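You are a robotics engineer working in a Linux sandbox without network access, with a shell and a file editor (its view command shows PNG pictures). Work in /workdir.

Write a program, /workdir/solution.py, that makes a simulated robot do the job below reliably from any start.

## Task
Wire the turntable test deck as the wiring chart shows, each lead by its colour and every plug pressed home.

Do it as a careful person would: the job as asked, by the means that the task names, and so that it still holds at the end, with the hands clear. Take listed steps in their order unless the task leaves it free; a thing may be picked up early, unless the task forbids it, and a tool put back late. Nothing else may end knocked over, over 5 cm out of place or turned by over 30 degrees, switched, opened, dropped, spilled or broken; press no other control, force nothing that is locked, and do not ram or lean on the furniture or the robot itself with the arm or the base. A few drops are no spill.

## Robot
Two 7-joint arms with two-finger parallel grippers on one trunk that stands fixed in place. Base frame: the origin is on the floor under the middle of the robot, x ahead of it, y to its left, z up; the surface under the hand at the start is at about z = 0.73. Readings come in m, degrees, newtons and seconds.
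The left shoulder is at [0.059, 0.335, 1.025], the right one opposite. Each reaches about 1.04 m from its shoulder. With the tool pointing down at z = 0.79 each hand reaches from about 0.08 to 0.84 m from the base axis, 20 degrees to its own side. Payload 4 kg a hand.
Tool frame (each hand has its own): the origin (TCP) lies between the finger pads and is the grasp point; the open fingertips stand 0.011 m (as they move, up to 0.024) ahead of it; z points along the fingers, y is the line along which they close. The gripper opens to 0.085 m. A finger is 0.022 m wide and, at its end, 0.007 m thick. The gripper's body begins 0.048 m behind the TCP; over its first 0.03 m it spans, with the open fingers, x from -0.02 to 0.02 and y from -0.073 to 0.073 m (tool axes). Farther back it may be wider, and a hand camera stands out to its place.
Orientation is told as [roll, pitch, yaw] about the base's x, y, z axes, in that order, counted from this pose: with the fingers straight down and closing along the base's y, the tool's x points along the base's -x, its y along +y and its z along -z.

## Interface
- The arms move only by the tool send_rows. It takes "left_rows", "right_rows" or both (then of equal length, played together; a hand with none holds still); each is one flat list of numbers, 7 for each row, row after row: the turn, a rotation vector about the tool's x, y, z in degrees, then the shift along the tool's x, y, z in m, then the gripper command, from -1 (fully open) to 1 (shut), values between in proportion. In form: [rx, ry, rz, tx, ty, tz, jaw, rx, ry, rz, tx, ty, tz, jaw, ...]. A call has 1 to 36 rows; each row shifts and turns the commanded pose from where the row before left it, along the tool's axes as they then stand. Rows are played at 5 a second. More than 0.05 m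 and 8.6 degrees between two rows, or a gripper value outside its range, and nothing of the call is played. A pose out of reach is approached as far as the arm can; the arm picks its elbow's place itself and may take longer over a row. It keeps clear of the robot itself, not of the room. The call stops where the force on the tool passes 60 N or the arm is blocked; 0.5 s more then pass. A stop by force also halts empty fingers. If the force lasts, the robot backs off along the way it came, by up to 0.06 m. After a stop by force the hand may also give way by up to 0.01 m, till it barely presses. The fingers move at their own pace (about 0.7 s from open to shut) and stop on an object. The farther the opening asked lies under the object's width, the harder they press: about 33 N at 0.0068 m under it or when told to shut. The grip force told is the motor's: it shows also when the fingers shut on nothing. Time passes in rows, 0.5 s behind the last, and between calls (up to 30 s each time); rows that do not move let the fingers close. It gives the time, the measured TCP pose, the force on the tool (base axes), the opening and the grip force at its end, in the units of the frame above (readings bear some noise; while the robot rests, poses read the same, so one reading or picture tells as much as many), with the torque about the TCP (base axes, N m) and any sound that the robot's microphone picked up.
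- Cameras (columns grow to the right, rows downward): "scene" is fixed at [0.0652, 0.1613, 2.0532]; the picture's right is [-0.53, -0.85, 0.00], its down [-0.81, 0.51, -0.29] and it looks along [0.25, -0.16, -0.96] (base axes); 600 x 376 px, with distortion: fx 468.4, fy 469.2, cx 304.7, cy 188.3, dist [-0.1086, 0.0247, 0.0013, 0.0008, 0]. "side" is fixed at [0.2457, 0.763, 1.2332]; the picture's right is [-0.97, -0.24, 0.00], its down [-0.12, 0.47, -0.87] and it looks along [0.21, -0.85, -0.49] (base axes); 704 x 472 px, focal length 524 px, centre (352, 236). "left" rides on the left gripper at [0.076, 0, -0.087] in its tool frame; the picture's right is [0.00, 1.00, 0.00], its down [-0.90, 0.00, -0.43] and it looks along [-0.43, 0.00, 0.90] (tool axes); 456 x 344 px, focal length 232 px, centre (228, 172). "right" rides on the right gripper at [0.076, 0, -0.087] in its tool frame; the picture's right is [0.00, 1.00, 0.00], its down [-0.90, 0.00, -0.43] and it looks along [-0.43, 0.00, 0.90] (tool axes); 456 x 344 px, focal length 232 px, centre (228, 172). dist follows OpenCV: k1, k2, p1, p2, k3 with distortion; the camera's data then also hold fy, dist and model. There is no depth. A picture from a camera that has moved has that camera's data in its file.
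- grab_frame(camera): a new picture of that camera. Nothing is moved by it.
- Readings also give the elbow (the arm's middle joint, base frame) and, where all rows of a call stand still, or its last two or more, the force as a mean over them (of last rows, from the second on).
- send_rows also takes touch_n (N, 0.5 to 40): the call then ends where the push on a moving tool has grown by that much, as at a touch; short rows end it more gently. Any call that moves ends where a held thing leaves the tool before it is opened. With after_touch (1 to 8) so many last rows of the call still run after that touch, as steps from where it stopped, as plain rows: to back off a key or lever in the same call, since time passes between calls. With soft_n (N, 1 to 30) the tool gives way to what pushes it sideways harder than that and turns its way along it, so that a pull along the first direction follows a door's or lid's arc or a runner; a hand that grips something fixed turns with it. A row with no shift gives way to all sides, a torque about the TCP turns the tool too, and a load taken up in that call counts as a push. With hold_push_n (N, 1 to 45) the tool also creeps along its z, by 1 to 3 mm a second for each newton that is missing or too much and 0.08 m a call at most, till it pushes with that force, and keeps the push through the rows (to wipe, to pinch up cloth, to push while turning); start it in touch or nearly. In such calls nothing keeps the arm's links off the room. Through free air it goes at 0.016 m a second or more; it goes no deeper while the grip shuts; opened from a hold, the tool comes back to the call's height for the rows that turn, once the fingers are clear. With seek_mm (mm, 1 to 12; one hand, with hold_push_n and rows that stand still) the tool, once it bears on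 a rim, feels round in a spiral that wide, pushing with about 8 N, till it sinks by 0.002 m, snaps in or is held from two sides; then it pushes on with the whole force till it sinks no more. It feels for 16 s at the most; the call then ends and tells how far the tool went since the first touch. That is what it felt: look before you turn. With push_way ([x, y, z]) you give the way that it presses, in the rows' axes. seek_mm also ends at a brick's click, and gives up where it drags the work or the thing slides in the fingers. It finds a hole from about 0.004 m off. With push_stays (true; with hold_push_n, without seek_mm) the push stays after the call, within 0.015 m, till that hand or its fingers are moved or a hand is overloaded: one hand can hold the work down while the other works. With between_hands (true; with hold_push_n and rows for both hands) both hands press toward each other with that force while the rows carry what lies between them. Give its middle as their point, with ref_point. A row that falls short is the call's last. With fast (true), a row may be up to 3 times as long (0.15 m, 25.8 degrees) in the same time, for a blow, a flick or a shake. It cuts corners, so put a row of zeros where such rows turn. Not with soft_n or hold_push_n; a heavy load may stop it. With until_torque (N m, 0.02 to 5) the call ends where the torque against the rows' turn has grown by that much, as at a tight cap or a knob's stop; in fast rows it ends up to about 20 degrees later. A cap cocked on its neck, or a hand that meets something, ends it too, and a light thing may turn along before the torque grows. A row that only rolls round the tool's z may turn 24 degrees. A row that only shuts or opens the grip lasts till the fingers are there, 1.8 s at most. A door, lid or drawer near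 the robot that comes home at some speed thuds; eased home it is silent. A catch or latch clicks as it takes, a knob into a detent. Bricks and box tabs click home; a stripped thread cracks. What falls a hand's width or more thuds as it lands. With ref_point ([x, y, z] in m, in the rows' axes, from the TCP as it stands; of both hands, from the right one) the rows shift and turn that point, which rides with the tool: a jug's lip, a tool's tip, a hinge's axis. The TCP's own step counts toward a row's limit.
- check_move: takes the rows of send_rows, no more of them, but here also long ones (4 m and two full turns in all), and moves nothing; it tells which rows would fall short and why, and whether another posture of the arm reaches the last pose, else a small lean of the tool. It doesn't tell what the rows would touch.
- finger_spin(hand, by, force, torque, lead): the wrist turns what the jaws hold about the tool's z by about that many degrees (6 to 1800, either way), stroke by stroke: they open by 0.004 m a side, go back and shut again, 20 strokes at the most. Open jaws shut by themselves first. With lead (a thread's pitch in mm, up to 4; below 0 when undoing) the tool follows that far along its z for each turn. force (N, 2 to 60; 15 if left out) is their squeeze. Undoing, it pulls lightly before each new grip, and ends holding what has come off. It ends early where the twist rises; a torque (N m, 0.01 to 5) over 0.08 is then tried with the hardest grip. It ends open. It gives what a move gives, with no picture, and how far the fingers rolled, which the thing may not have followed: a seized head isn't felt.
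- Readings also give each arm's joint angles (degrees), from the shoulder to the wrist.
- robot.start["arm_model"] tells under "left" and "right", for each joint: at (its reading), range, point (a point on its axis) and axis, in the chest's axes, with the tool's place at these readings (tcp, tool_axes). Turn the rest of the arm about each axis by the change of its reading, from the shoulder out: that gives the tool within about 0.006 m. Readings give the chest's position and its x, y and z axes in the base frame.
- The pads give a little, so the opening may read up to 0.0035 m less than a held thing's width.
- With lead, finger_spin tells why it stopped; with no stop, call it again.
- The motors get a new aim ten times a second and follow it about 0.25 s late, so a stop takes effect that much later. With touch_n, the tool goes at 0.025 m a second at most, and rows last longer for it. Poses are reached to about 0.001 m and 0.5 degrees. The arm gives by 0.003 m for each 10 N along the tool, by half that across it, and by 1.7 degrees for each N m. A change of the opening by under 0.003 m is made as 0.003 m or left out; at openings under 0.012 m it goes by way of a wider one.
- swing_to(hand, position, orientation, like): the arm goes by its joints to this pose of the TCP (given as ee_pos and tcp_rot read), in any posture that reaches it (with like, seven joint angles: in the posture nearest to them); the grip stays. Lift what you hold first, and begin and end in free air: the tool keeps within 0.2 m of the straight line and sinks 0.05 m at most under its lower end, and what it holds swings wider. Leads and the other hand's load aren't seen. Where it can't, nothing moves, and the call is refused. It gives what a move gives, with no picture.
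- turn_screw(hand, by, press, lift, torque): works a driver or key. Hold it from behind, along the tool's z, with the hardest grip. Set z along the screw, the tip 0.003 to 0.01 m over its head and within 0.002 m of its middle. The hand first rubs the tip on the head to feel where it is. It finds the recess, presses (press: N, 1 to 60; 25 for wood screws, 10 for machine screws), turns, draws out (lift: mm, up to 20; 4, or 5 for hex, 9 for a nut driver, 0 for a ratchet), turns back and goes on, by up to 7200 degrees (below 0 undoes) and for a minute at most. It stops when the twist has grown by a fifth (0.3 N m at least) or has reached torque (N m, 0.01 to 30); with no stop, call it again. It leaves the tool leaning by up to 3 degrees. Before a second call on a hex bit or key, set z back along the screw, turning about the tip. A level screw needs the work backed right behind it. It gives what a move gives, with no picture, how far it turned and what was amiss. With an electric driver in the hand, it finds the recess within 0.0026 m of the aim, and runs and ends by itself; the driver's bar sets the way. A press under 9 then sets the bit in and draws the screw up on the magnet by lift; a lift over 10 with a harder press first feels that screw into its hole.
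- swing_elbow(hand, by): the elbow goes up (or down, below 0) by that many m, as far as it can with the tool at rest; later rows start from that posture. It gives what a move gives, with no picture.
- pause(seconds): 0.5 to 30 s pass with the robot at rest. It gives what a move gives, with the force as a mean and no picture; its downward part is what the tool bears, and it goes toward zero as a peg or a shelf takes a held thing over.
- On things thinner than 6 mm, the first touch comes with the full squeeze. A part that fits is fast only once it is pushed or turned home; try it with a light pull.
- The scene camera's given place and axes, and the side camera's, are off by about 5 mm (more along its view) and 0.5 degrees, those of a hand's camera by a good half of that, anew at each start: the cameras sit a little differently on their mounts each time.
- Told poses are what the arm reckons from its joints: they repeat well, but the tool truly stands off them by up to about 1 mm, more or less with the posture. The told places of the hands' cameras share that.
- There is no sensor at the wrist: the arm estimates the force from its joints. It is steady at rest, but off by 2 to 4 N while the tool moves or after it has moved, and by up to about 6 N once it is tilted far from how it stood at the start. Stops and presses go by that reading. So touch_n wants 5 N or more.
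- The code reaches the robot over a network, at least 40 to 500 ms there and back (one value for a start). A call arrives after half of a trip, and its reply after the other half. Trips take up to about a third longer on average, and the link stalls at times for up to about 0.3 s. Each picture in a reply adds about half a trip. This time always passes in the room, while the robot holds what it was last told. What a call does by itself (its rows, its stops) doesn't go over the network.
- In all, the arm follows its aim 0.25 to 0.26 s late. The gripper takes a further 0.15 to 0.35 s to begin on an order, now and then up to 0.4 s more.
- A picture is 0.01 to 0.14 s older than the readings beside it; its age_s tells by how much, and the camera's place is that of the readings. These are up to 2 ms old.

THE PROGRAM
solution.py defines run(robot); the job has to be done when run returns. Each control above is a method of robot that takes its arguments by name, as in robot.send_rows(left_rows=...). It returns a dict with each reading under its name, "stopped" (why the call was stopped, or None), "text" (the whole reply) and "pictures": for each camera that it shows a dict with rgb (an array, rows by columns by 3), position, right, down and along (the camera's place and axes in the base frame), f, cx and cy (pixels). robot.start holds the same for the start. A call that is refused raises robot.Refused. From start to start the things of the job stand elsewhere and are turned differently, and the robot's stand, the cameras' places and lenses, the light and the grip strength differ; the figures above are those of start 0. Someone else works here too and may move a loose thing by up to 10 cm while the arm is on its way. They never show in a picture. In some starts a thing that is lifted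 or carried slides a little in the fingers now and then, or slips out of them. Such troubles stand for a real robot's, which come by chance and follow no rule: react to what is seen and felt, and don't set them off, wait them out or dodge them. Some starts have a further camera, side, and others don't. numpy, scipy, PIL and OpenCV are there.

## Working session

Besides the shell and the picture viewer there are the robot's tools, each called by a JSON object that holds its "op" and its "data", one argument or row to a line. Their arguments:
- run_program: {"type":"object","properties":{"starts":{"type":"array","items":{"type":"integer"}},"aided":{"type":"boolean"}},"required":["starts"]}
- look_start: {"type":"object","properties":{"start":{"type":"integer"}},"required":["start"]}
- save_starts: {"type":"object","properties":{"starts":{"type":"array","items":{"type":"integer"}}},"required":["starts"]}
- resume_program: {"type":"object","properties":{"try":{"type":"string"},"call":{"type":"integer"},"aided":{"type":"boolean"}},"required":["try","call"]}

Start 0 reads:
clock: 0.0
left_ee_pos: [0.5016, 0.208, 1.055]
left_tcp_rot: [0.0, 0.0, 0.0]
left_wrist_force: [0.0, 0.0, 0.0]
left_torque: [0.0, 0.0, 0.0]
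left_finger_gap: 0.0851
left_finger_force: 0.1
left_joint angles: [-6.8, 24.3, -34.4, 78.3, 13.6, 81.5, 152.7]
left_elbow: [0.228, 0.357, 1.41]
right_ee_pos: [0.491, -0.2344, 1.0683]
right_tcp_rot: [0.1, -0.1, 0.0]
right_wrist_force: [0.0, 0.0, 0.0]
right_torque: [0.0, 0.0, 0.0]
right_finger_gap: 0.0851
right_finger_force: 0.1
right_joint angles: [-27.0, 31.8, -68.1, 79.2, 29.3, 87.9, 141.1]
right_elbow: [0.2491, -0.4369, 1.386]
chest position: [-0.0001, -0.0, 1.0248]
chest axes: [[1.0, 0.0004, 0.0], [-0.0004, 1.0, 0.0], [0.0, 0.0, 1.0]]
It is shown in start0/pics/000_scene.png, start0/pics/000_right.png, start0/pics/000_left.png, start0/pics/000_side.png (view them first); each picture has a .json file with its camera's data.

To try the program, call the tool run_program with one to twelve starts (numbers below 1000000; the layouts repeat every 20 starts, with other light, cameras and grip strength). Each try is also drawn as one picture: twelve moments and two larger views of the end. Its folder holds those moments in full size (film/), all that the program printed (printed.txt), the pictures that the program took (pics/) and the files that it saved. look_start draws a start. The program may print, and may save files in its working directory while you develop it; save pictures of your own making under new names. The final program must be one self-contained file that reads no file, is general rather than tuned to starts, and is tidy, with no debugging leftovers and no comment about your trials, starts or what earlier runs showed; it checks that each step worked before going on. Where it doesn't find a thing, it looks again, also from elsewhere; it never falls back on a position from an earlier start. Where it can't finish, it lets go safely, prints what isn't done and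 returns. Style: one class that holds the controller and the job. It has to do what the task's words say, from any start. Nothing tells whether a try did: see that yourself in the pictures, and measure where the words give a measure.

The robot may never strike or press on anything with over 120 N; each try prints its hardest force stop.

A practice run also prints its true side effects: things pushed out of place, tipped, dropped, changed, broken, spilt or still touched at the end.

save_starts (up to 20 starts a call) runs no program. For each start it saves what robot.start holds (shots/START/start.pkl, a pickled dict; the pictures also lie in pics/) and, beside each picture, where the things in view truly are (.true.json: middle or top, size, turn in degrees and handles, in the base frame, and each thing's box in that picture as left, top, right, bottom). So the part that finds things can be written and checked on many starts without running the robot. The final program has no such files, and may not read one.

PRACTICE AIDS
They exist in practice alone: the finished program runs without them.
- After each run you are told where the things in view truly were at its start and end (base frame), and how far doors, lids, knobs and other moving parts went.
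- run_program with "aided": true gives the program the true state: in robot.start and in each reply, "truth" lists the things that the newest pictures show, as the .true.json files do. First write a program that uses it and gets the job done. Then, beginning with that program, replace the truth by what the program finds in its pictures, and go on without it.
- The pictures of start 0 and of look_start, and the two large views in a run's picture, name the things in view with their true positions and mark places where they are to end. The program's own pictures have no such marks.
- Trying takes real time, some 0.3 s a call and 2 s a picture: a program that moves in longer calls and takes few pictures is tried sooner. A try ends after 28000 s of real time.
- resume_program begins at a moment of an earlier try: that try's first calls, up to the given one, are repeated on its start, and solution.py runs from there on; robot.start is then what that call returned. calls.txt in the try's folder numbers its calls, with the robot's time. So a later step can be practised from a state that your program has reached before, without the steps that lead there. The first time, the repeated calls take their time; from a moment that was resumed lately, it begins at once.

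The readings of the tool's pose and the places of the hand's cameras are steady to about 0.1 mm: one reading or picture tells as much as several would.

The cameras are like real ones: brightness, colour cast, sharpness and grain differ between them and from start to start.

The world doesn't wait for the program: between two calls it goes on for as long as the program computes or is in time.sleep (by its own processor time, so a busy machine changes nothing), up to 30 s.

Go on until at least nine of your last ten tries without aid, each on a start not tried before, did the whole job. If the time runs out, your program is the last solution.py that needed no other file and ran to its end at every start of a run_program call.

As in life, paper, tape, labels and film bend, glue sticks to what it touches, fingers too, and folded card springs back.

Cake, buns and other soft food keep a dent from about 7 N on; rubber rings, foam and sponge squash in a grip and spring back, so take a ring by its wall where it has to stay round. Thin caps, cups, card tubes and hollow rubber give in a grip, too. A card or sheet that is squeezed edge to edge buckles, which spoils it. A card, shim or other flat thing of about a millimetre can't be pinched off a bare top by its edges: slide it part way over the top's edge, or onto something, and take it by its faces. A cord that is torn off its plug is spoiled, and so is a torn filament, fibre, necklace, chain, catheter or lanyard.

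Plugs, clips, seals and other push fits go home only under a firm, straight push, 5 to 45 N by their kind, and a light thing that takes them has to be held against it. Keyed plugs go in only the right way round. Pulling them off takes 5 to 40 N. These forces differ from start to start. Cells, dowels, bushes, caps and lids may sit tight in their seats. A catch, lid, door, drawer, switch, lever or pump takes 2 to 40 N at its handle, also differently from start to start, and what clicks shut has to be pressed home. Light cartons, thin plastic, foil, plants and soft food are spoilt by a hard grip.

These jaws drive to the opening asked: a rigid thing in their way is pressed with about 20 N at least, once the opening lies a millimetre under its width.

```bash
cd /workdir; ls -laR . | head -50; for f in start0/pics/*.json; do echo $f; cat $f; echo; done; nproc; free -g; python3 -c "import cv2, scipy, numpy; print(cv2.__version__, scipy.__version__, numpy.__version__)"
```

```text
.:
total 16
drwxr-xr-x  4 agent agent 4096 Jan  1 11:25 .
drwxr-xr-x 22 root  root  4096 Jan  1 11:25 ..
drwxr-xr-x  2 agent agent 4096 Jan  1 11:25 pics
drwxr-xr-x  3 agent agent 4096 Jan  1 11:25 start0

./pics:
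total 8
drwxr-xr-x 2 agent agent 4096 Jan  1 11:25 .
drwxr-xr-x 4 agent agent 4096 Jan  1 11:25 ..

./start0:
total 12
drwxr-xr-x 3 agent agent 4096 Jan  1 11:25 .
drwxr-xr-x 4 agent agent 4096 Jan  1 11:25 ..
drwxr-xr-x 2 agent agent 4096 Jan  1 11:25 pics

./start0/pics:
total 1268
drwxr-xr-x 2 agent agent   4096 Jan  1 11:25 .
drwxr-xr-x 3 agent agent   4096 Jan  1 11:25 ..
-rw-r--r-- 1 agent agent    184 Jan  1  1970 000_left.json
-rw-r--r-- 1 agent agent 233640 Jan  1  1970 000_left.png
-rw-r--r-- 1 agent agent    196 Jan  1  1970 000_right.json
-rw-r--r-- 1 agent agent 225318 Jan  1  1970 000_right.png
-rw-r--r-- 1 agent agent    276 Jan  1  1970 000_scene.json
-rw-r--r-- 1 agent agent 330421 Jan  1  1970 000_scene.png
-rw-r--r-- 1 agent agent    197 Jan  1  1970 000_side.json
-rw-r--r-- 1 agent agent 471733 Jan  1  1970 000_side.png
start0/pics/000_left.json
{"position": [0.426, 0.2081, 1.1414], "right": [-0.0, 1.0, -0.0], "down": [0.9026, -0.0, 0.4305], "along": [0.4305, 0.0, -0.9026], "f": 232.2, "cx": 228.0, "cy": 172.0, "age_s": 0.044}
start0/pics/000_right.json
{"position": [0.4137, -0.2347, 1.1547], "right": [0.0007, 1.0, 0.0025], "down": [0.9015, -0.0017, 0.4327], "along": [0.4327, 0.0019, -0.9015], "f": 232.2, "cx": 228.0, "cy": 172.0, "age_s": 0.048}
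start0/pics/000_scene.json
{"position": [0.0652, 0.1613, 2.0532], "right": [-0.5298, -0.8482, 0.0], "down": [-0.8107, 0.5064, -0.2937], "along": [0.2491, -0.1556, -0.9559], "f": 468.4, "cx": 304.7, "cy": 188.3, "fy": 469.2, "dist": [-0.1086, 0.0247, 0.0013, 0.0008, 0], "model": "radial", "age_s": 0.03}
start0/pics/000_side.json
{"position": [0.2457, 0.763, 1.2332], "right": [-0.9702, -0.2423, 0.0], "down": [-0.1182, 0.4735, -0.8728], "along": [0.2115, -0.8468, -0.488], "f": 524.2, "cx": 352.0, "cy": 236.0, "age_s": 0.026}
2
               total        used        free      shared  buff/cache   available
Mem:               3           0           3           0           0           3
Swap:              0           0           0
4.12.0 1.16.1 2.3.5
```

View /workdir/start0/pics/000_scene.png

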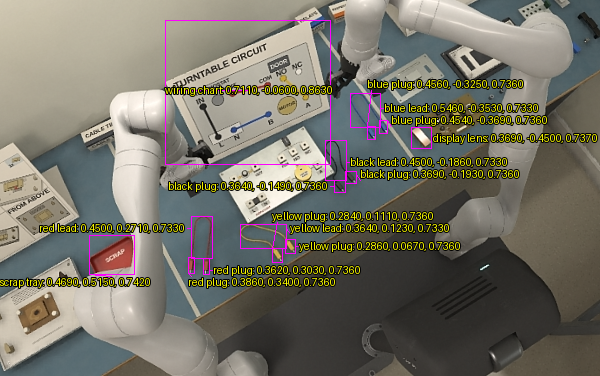

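View /workdir/start0/pics/000_right.png

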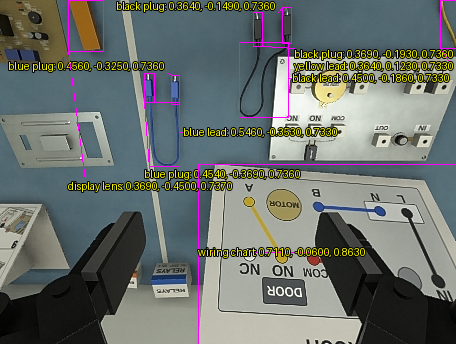

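View /workdir/start0/pics/000_left.png

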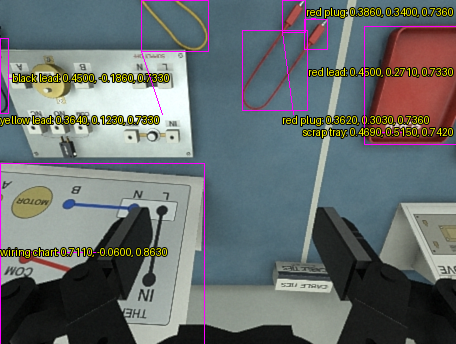

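View /workdir/start0/pics/000_side.png

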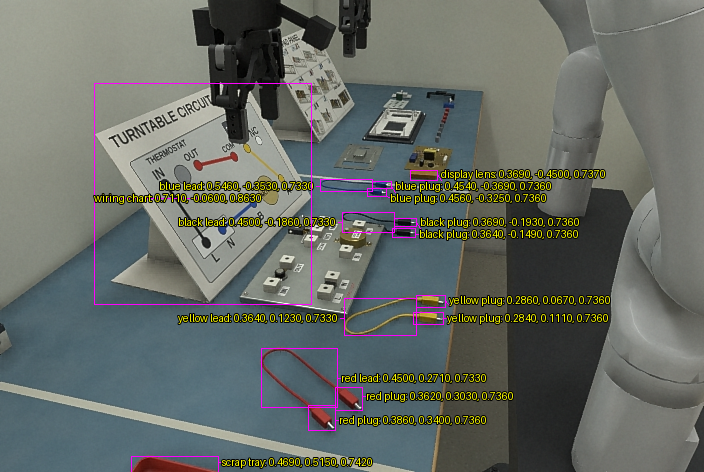

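{"op": "save_starts", "data": {
  "starts": [0,1,2,3,4,5,6,7,8,9,10,11,12,13,14,15,16,17,18,19]
}}

```text
shots/0: start.pkl, pics/000_scene.true.json, pics/000_right.true.json, pics/000_left.true.json, pics/000_side.true.json
shots/1: start.pkl, pics/000_scene.true.json, pics/000_right.true.json, pics/000_left.true.json, pics/000_side.true.json
shots/2: start.pkl, pics/000_scene.true.json, pics/000_right.true.json, pics/000_left.true.json, pics/000_side.true.json
shots/3: start.pkl, pics/000_scene.true.json, pics/000_right.true.json, pics/000_left.true.json, pics/000_side.true.json
shots/4: start.pkl, pics/000_scene.true.json, pics/000_right.true.json, pics/000_left.true.json, pics/000_side.true.json
shots/5: start.pkl, pics/000_scene.true.json, pics/000_right.true.json, pics/000_left.true.json, pics/000_side.true.json
shots/6: start.pkl, pics/000_scene.true.json, pics/000_right.true.json, pics/000_left.true.json, pics/000_side.true.json
shots/7: start.pkl, pics/000_scene.true.json, pics/000_right.true.json, pics/000_left.true.json, pics/000_side.true.json
shots/8: start.pkl, pics/000_scene.true.json, pics/000_right.true.json, pics/000_left.true.json, pics/000_side.true.json
shots/9: start.pkl, pics/000_scene.true.json, pics/000_right.true.json, pics/000_left.true.json, pics/000_side.true.json
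shots/10: start.pkl, pics/000_scene.true.json, pics/000_right.true.json, pics/000_left.true.json, pics/000_side.true.json
shots/11: start.pkl, pics/000_scene.true.json, pics/000_right.true.json, pics/000_left.true.json, pics/000_side.true.json
shots/12: start.pkl, pics/000_scene.true.json, pics/000_right.true.json, pics/000_left.true.json, pics/000_side.true.json
shots/13: start.pkl, pics/000_scene.true.json, pics/000_right.true.json, pics/000_left.true.json, pics/000_side.true.json
shots/14: start.pkl, pics/000_scene.true.json, pics/000_right.true.json, pics/000_left.true.json, pics/000_side.true.json
shots/15: start.pkl, pics/000_scene.true.json, pics/000_right.true.json, pics/000_left.true.json, pics/000_side.true.json
shots/16: start.pkl, pics/000_scene.true.json, pics/000_right.true.json, pics/000_left.true.json, pics/000_side.true.json
shots/17: start.pkl, pics/000_scene.true.json, pics/000_right.true.json, pics/000_left.true.json, pics/000_side.true.json
shots/18: start.pkl, pics/000_scene.true.json, pics/000_right.true.json, pics/000_left.true.json, pics/000_side.true.json
shots/19: start.pkl, pics/000_scene.true.json, pics/000_right.true.json, pics/000_left.true.json, pics/000_side.true.json
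```

```bash
cd /workdir; ls shots/0 shots/0/pics; cat shots/0/pics/000_scene.true.json; echo; python3 -c "
import pickle
d=pickle.load(open('shots/0/start.pkl','rb'))
for k,v in d.items():
    if k=='pictures':
        for c,p in v.items(): print(c,{a:(b if a!='rgb' else b.shape) for a,b in p.items()})
    else: print(k,':',v)
"
```

```text
shots/0:
pics
start.pkl

shots/0/pics:
000_left.json
000_left.png
000_left.true.json
000_right.json
000_right.png
000_right.true.json
000_scene.json
000_scene.png
000_scene.true.json
000_side.json
000_side.png
000_side.true.json
{"time_s": 0.0, "things": [{"name": "black lead", "centre": [0.45, -0.186, 0.733], "corners": [[0.394, -0.189, 0.736], [0.498, -0.214, 0.732], [0.504, -0.189, 0.732], [0.389, -0.146, 0.736]], "top_z": 0.736, "box": [325, 140, 346, 180]}, {"name": "black plug", "centre": [0.364, -0.149, 0.736], "size": [0.012, 0.012, 0.036], "yaw": -83.0, "tilt": 90, "foot_top_z": [0.73, 0.742], "box": [334, 180, 345, 192]}, {"name": "black plug", "centre": [0.369, -0.193, 0.736], "size": [0.012, 0.012, 0.036], "yaw": -83.0, "tilt": 90, "foot_top_z": [0.73, 0.742], "box": [345, 171, 356, 183]}, {"name": "red lead", "centre": [0.45, 0.271, 0.733], "corners": [[0.383, 0.289, 0.736], [0.482, 0.23, 0.732], [0.5, 0.257, 0.732], [0.407, 0.326, 0.736]], "top_z": 0.736, "box": [191, 216, 212, 258]}, {"name": "red plug", "centre": [0.386, 0.34, 0.736], "size": [0.012, 0.012, 0.036], "yaw": -124.0, "tilt": 90, "foot_top_z": [0.73, 0.742], "box": [188, 257, 194, 273]}, {"name": "red plug", "centre": [0.362, 0.303, 0.736], "size": [0.012, 0.012, 0.036], "yaw": -124.0, "tilt": 90, "foot_top_z": [0.73, 0.742], "box": [203, 258, 209, 274]}, {"name": "yellow lead", "centre": [0.364, 0.123, 0.733], "corners": [[0.31, 0.112, 0.736], [0.312, 0.069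, 0.736], [0.409, 0.15, 0.732], [0.395, 0.171, 0.732]], "top_z": 0.736, "box": [240, 224, 286, 248]}, {"name": "yellow plug", "centre": [0.284, 0.111, 0.736], "size": [0.012, 0.012, 0.036], "yaw": -88.0, "tilt": 90, "foot_top_z": [0.73, 0.742], "box": [272, 248, 282, 262]}, {"name": "yellow plug", "centre": [0.286, 0.067, 0.736], "size": [0.012, 0.012, 0.036], "yaw": -88.0, "tilt": 90, "foot_top_z": [0.73, 0.742], "box": [285, 239, 295, 253]}, {"name": "blue lead", "centre": [0.546, -0.353, 0.733], "corners": [[0.479, -0.371, 0.736], [0.594, -0.372, 0.732], [0.597, -0.34, 0.732], [0.482, -0.327, 0.736]], "top_z": 0.736, "box": [350, 93, 380, 127]}, {"name": "blue plug", "centre": [0.456, -0.325, 0.736], "size": [0.012, 0.012, 0.036], "yaw": -94.0, "tilt": 90, "foot_top_z": [0.73, 0.742], "box": [367, 126, 375, 139]}, {"name": "blue plug", "centre": [0.454, -0.369, 0.736], "size": [0.012, 0.012, 0.036], "yaw": -94.0, "tilt": 90, "foot_top_z": [0.73, 0.742], "box": [379, 120, 387, 133]}, {"name": "wiring chart", "centre": [0.711, -0.06, 0.863], "size": [0.42, 0.193, 0.265], "yaw": -95.0, "tilt": 0, "foot_top_z": [0.73, 0.995], "box": [165, 20, 330, 164]}, {"name": "display lens", "centre": [0.369, -0.45, 0.737], "size": [0.026, 0.066, 0.014], "yaw": -85.0, "tilt": 0, "foot_top_z": [0.73, 0.744], "box": [411, 127, 431, 148]}, {"name": "scrap tray", "centre": [0.469, 0.515, 0.742], "size": [0.135, 0.175, 0.025], "yaw": -90.0, "tilt": 0, "foot_top_z": [0.73, 0.755], "box": [89, 235, 134, 274]}]}
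stopped : None
text : clock: 0.0
left_ee_pos: [0.5016, 0.208, 1.055]
left_tcp_rot: [0.0, 0.0, 0.0]
left_wrist_force: [0.0, 0.0, 0.0]
left_torque: [0.0, 0.0, 0.0]
left_finger_gap: 0.0851
left_finger_force: 0.1
left_joint angles: [-6.8, 24.3, -34.4, 78.3, 13.6, 81.5, 152.7]
left_elbow: [0.228, 0.357, 1.41]
right_ee_pos: [0.491, -0.2344, 1.0683]
right_tcp_rot: [0.1, -0.1, 0.0]
right_wrist_force: [0.0, 0.0, 0.0]
right_torque: [0.0, 0.0, 0.0]
right_finger_gap: 0.0851
right_finger_force: 0.1
right_joint angles: [-27.0, 31.8, -68.1, 79.2, 29.3, 87.9, 141.1]
right_elbow: [0.2491, -0.4369, 1.386]
chest position: [-0.0001, -0.0, 1.0248]
chest axes: [[1.0, 0.0004, 0.0], [-0.0004, 1.0, 0.0], [0.0, 0.0, 1.0]]
clock : 0.0
left_ee_pos : [0.5016, 0.208, 1.055]
left_tcp_rot : [0.0, 0.0, 0.0]
left_wrist_force : [0.0, 0.0, 0.0]
left_torque : [0.0, 0.0, 0.0]
left_finger_gap : 0.0851
left_finger_force : 0.1
left_joint angles : [-6.8, 24.3, -34.4, 78.3, 13.6, 81.5, 152.7]
left_elbow : [0.228, 0.357, 1.41]
right_ee_pos : [0.491, -0.2344, 1.0683]
right_tcp_rot : [0.1, -0.1, 0.0]
right_wrist_force : [0.0, 0.0, 0.0]
right_torque : [0.0, 0.0, 0.0]
right_finger_gap : 0.0851
right_finger_force : 0.1
right_joint angles : [-27.0, 31.8, -68.1, 79.2, 29.3, 87.9, 141.1]
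right_elbow : [0.2491, -0.4369, 1.386]
chest position : [-0.0001, -0.0, 1.0248]
chest axes : [[1.0, 0.0004, 0.0], [-0.0004, 1.0, 0.0], [0.0, 0.0, 1.0]]
scene {'position': array([0.0652, 0.1613, 2.0532]), 'right': array([-0.5298, -0.8482,  0.    ]), 'down': array([-0.8107,  0.5064, -0.2937]), 'along': array([ 0.2491, -0.1556, -0.9559]), 'f': 468.4, 'cx': 304.7, 'cy': 188.3, 'fy': 469.2, 'dist': array([-0.1086,  0.0247,  0.0013,  0.0008,  0.    ]), 'model': 'radial', 'age_s': 0.03, 'rgb': (376, 600, 3)}
right {'position': array([ 0.4137, -0.2347,  1.1547]), 'right': array([7.0e-04, 1.0e+00, 2.5e-03]), 'down': array([ 0.9015, -0.0017,  0.4327]), 'along': array([ 0.4327,  0.0019, -0.9015]), 'f': 232.2, 'cx': 228.0, 'cy': 172.0, 'age_s': 0.048, 'rgb': (344, 456, 3)}
left {'position': array([0.426 , 0.2081, 1.1414]), 'right': array([-0.,  1., -0.]), 'down': array([ 0.9026, -0.    ,  0.4305]), 'along': array([ 0.4305,  0.    , -0.9026]), 'f': 232.2, 'cx': 228.0, 'cy': 172.0, 'age_s': 0.044, 'rgb': (344, 456, 3)}
side {'position': array([0.2457, 0.763 , 1.2332]), 'right': array([-0.9702, -0.2423,  0.    ]), 'down': array([-0.1182,  0.4735, -0.8728]), 'along': array([ 0.2115, -0.8468, -0.488 ]), 'f': 524.2, 'cx': 352.0, 'cy': 236.0, 'age_s': 0.026, 'rgb': (472, 704, 3)}
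arm_model : {'left': {'at': [-6.76, 24.34, -34.45, 78.3, 13.64, 81.47, 152.71], 'range': [[-175.0, 175.0], [-126.0, 126.0], [-175.0, 175.0], [2.0, 145.0], [-175.0, 175.0], [-117.0, 117.0], [-175.0, 175.0]], 'point': [[0.06, 0.33, -0.1284], [0.0594, 0.3353, 0.0], [0.1447, 0.3519, 0.1917], [0.2282, 0.3565, 0.3848], [0.4087, 0.2563, 0.3554], [0.5017, 0.2081, 0.3398], [0.5017, 0.208, 0.1723]], 'axis': [[0.0, 0.0, -1.0], [-0.1177, 0.993, 0.0], [0.4093, 0.0485, 0.9111], [0.4147, 0.8796, -0.2332], [0.8788, -0.4536, -0.1482], [0.4587, 0.8886, 0.0], [0.0001, -0.0001, -1.0]], 'slides': [False, False, False, False, False, False, False], 'tcp': [0.5017, 0.2079, 0.0303], 'tool_axes': [[-1.0, 0.0002, -0.0001], [0.0002, 1.0, -0.0001], [0.0001, -0.0001, -1.0]]}, 'right': {'at': [-26.98, 31.8, -68.12, 79.22, 29.32, 87.88, 141.13], 'range': [[-175.0, 175.0], [-126.0, 126.0], [-175.0, 175.0], [2.0, 145.0], [-175.0, 175.0], [-117.0, 117.0], [-175.0, 175.0]], 'point': [[0.06, -0.33, -0.1284], [0.0576, -0.3348, 0.0], [0.1535, -0.3908, 0.1788], [0.2489, -0.4367, 0.3607], [0.4078, -0.3017, 0.3567], [0.4901, -0.2352, 0.3531], [0.4904, -0.2348, 0.1857]], 'axis': [[0.0, 0.0, 1.0], [0.4537, 0.8912, 0.0], [-0.4696, 0.2391, -0.8499], [-0.5338, 0.6899, 0.489], [-0.7786, -0.6266, 0.034], [-0.6269, 0.7791, -0.0004], [-0.0025, -0.0015, 1.0]], 'slides': [False, False, False, False, False, False, False], 'tcp': [0.4908, -0.2346, 0.0436], 'tool_axes': [[-1.0, 0.0008, -0.0025], [0.0008, 1.0, 0.0015], [0.0025, 0.0015, -1.0]]}}
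```

```bash
cd /workdir; mkdir -p tmp; cat > tmp/mont.py <<'E'
import pickle, cv2, numpy as np
S=[pickle.load(open(f'shots/{i}/start.pkl','rb')) for i in range(20)]
for i,d in enumerate(S):
    print(i,list(d['pictures'].keys()),d['left_ee_pos'],d['right_ee_pos'],d['chest position'],d['pictures']['scene']['position'],d['pictures']['scene']['rgb'].shape,d['pictures']['scene']['f'], d['pictures']['left']['rgb'].shape, d['pictures']['left']['f'], d['pictures']['left'].get('dist'))
for k in range(0,20,6):
    ims=[]
    for i in range(k,min(k+6,20)):
        im=cv2.resize(S[i]['pictures']['scene']['rgb'][:,:,::-1],(900,564),interpolation=cv2.INTER_CUBIC).copy()
        cv2.putText(im,str(i),(10,30),0,1,(0,0,255),2)
        ims.append(im)
    while len(ims)<6: ims.append(ims[0]*0)
    cv2.imwrite(f'tmp/scene{k}.png',np.vstack([np.hstack(ims[j:j+2]) for j in (0,2,4)]))
E
python3 tmp/mont.py
```

```text
0 ['scene', 'right', 'left', 'side'] [0.5016, 0.208, 1.055] [0.491, -0.2344, 1.0683] [-0.0001, -0.0, 1.0248] [0.0652 0.1613 2.0532] (376, 600, 3) 468.4 (344, 456, 3) 232.2 None
1 ['scene', 'right', 'left', 'side'] [0.5072, 0.1939, 1.0403] [0.45, -0.304, 1.0695] [0.0001, -0.0001, 1.0249] [ 0.4868 -0.1196  1.7636] (376, 600, 3) 377.9 (344, 456, 3) 232.2 None
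2 ['scene', 'right', 'left', 'side'] [0.4163, 0.1938, 1.0819] [0.5025, -0.2072, 1.0017] [-0.0002, 0.0, 1.0247] [0.1533 0.097  1.7366] (376, 600, 3) 465.4 (344, 456, 3) 232.2 None
3 ['scene', 'right', 'left', 'side'] [0.4844, 0.2467, 1.0] [0.5394, -0.2519, 0.9935] [0.0001, -0.0001, 1.0248] [ 0.0616 -0.0416  1.7169] (376, 600, 3) 468.4 (344, 456, 3) 232.2 None
4 ['scene', 'right', 'left', 'side'] [0.4603, 0.2892, 1.0778] [0.5297, -0.1213, 1.0139] [0.0001, -0.0, 1.0247] [0.1504 0.1991 1.7331] (376, 600, 3) 391.6 (344, 456, 3) 232.2 None
5 ['scene', 'right', 'left', 'side'] [0.4201, 0.1883, 1.0854] [0.5136, -0.1767, 1.0191] [-0.0001, -0.0001, 1.025] [ 0.1605 -0.0544  1.7385] (376, 600, 3) 417.4 (344, 456, 3) 232.2 None
6 ['scene', 'right', 'left', 'side'] [0.5425, 0.3145, 0.9927] [0.5038, -0.2044, 1.0355] [0.0001, 0.0, 1.0248] [0.1732 0.2681 2.0872] (376, 600, 3) 468.4 (344, 456, 3) 232.2 None
7 ['scene', 'right', 'left', 'side'] [0.521, 0.1543, 1.0106] [0.498, -0.2191, 1.0453] [0.0001, 0.0002, 1.0248] [ 0.3068 -0.0161  1.7709] (376, 600, 3) 365.0 (344, 456, 3) 232.2 None
8 ['scene', 'right', 'left', 'side'] [0.4404, 0.1319, 1.048] [0.4891, -0.238, 1.059] [0.0001, -0.0, 1.025] [ 0.5331 -0.035   1.7323] (376, 600, 3) 468.4 (344, 456, 3) 232.2 None
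9 ['scene', 'right', 'left', 'side'] [0.493, 0.2287, 1.0552] [0.434, -0.1511, 1.0801] [0.0001, -0.0001, 1.0248] [0.177  0.1786 1.7067] (376, 600, 3) 381.4 (344, 456, 3) 232.2 None
10 ['scene', 'right', 'left', 'side'] [0.4505, 0.0953, 1.0574] [0.4703, -0.2727, 1.0223] [0.0002, 0.0002, 1.0249] [ 0.7943 -0.0998  1.7321] (376, 600, 3) 468.4 (344, 456, 3) 232.2 None
11 ['scene', 'right', 'left', 'side'] [0.4509, 0.0911, 1.0408] [0.4735, -0.2672, 1.054] [0.0001, 0.0001, 1.0248] [ 0.1562 -0.2139  1.6893] (376, 600, 3) 357.5 (344, 456, 3) 232.2 None
12 ['scene', 'right', 'left', 'side'] [0.4673, 0.2782, 1.0273] [0.4281, -0.1671, 1.0576] [-0.0002, -0.0, 1.0249] [0.2203 0.0456 1.7567] (376, 600, 3) 460.4 (344, 456, 3) 232.2 None
13 ['scene', 'right', 'left', 'side'] [0.4397, 0.1346, 1.075] [0.4996, -0.2143, 0.9976] [-0.0, -0.0002, 1.0248] [ 0.0901 -0.1707  2.0762] (376, 600, 3) 468.4 (344, 456, 3) 232.2 None
14 ['scene', 'right', 'left', 'side'] [0.4751, 0.2642, 1.0239] [0.4369, -0.1445, 1.0497] [-0.0, -0.0001, 1.0248] [-0.0185 -0.0539  2.033 ] (376, 600, 3) 468.4 (344, 456, 3) 232.2 None
15 ['scene', 'right', 'left', 'side'] [0.5338, 0.2574, 0.9936] [0.4324, -0.1569, 1.0577] [-0.0001, -0.0, 1.0246] [0.2299 0.2096 1.7219] (376, 600, 3) 382.9 (344, 456, 3) 232.2 None
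16 ['scene', 'right', 'left', 'side'] [0.4993, 0.214, 1.0316] [0.4958, -0.2232, 0.9856] [0.0, 0.0001, 1.025] [ 0.2406 -0.2271  1.7511] (376, 600, 3) 335.2 (344, 456, 3) 232.2 None
17 ['scene', 'right', 'left', 'side'] [0.4862, 0.243, 1.0249] [0.496, -0.2227, 1.0094] [0.0001, -0.0001, 1.025] [ 0.1321 -0.1629  2.0335] (376, 600, 3) 468.4 (344, 456, 3) 232.2 None
18 ['scene', 'right', 'left', 'side'] [0.4247, 0.1771, 1.0625] [0.4816, -0.2525, 1.0513] [-0.0001, -0.0001, 1.0249] [ 0.1217 -0.0956  1.7217] (376, 600, 3) 457.4 (344, 456, 3) 232.2 None
19 ['scene', 'right', 'left', 'side'] [0.4845, 0.2462, 1.0221] [0.4477, -0.1058, 1.0398] [0.0001, -0.0, 1.0247] [0.2375 0.1175 1.7677] (376, 600, 3) 357.2 (344, 456, 3) 232.2 None
```

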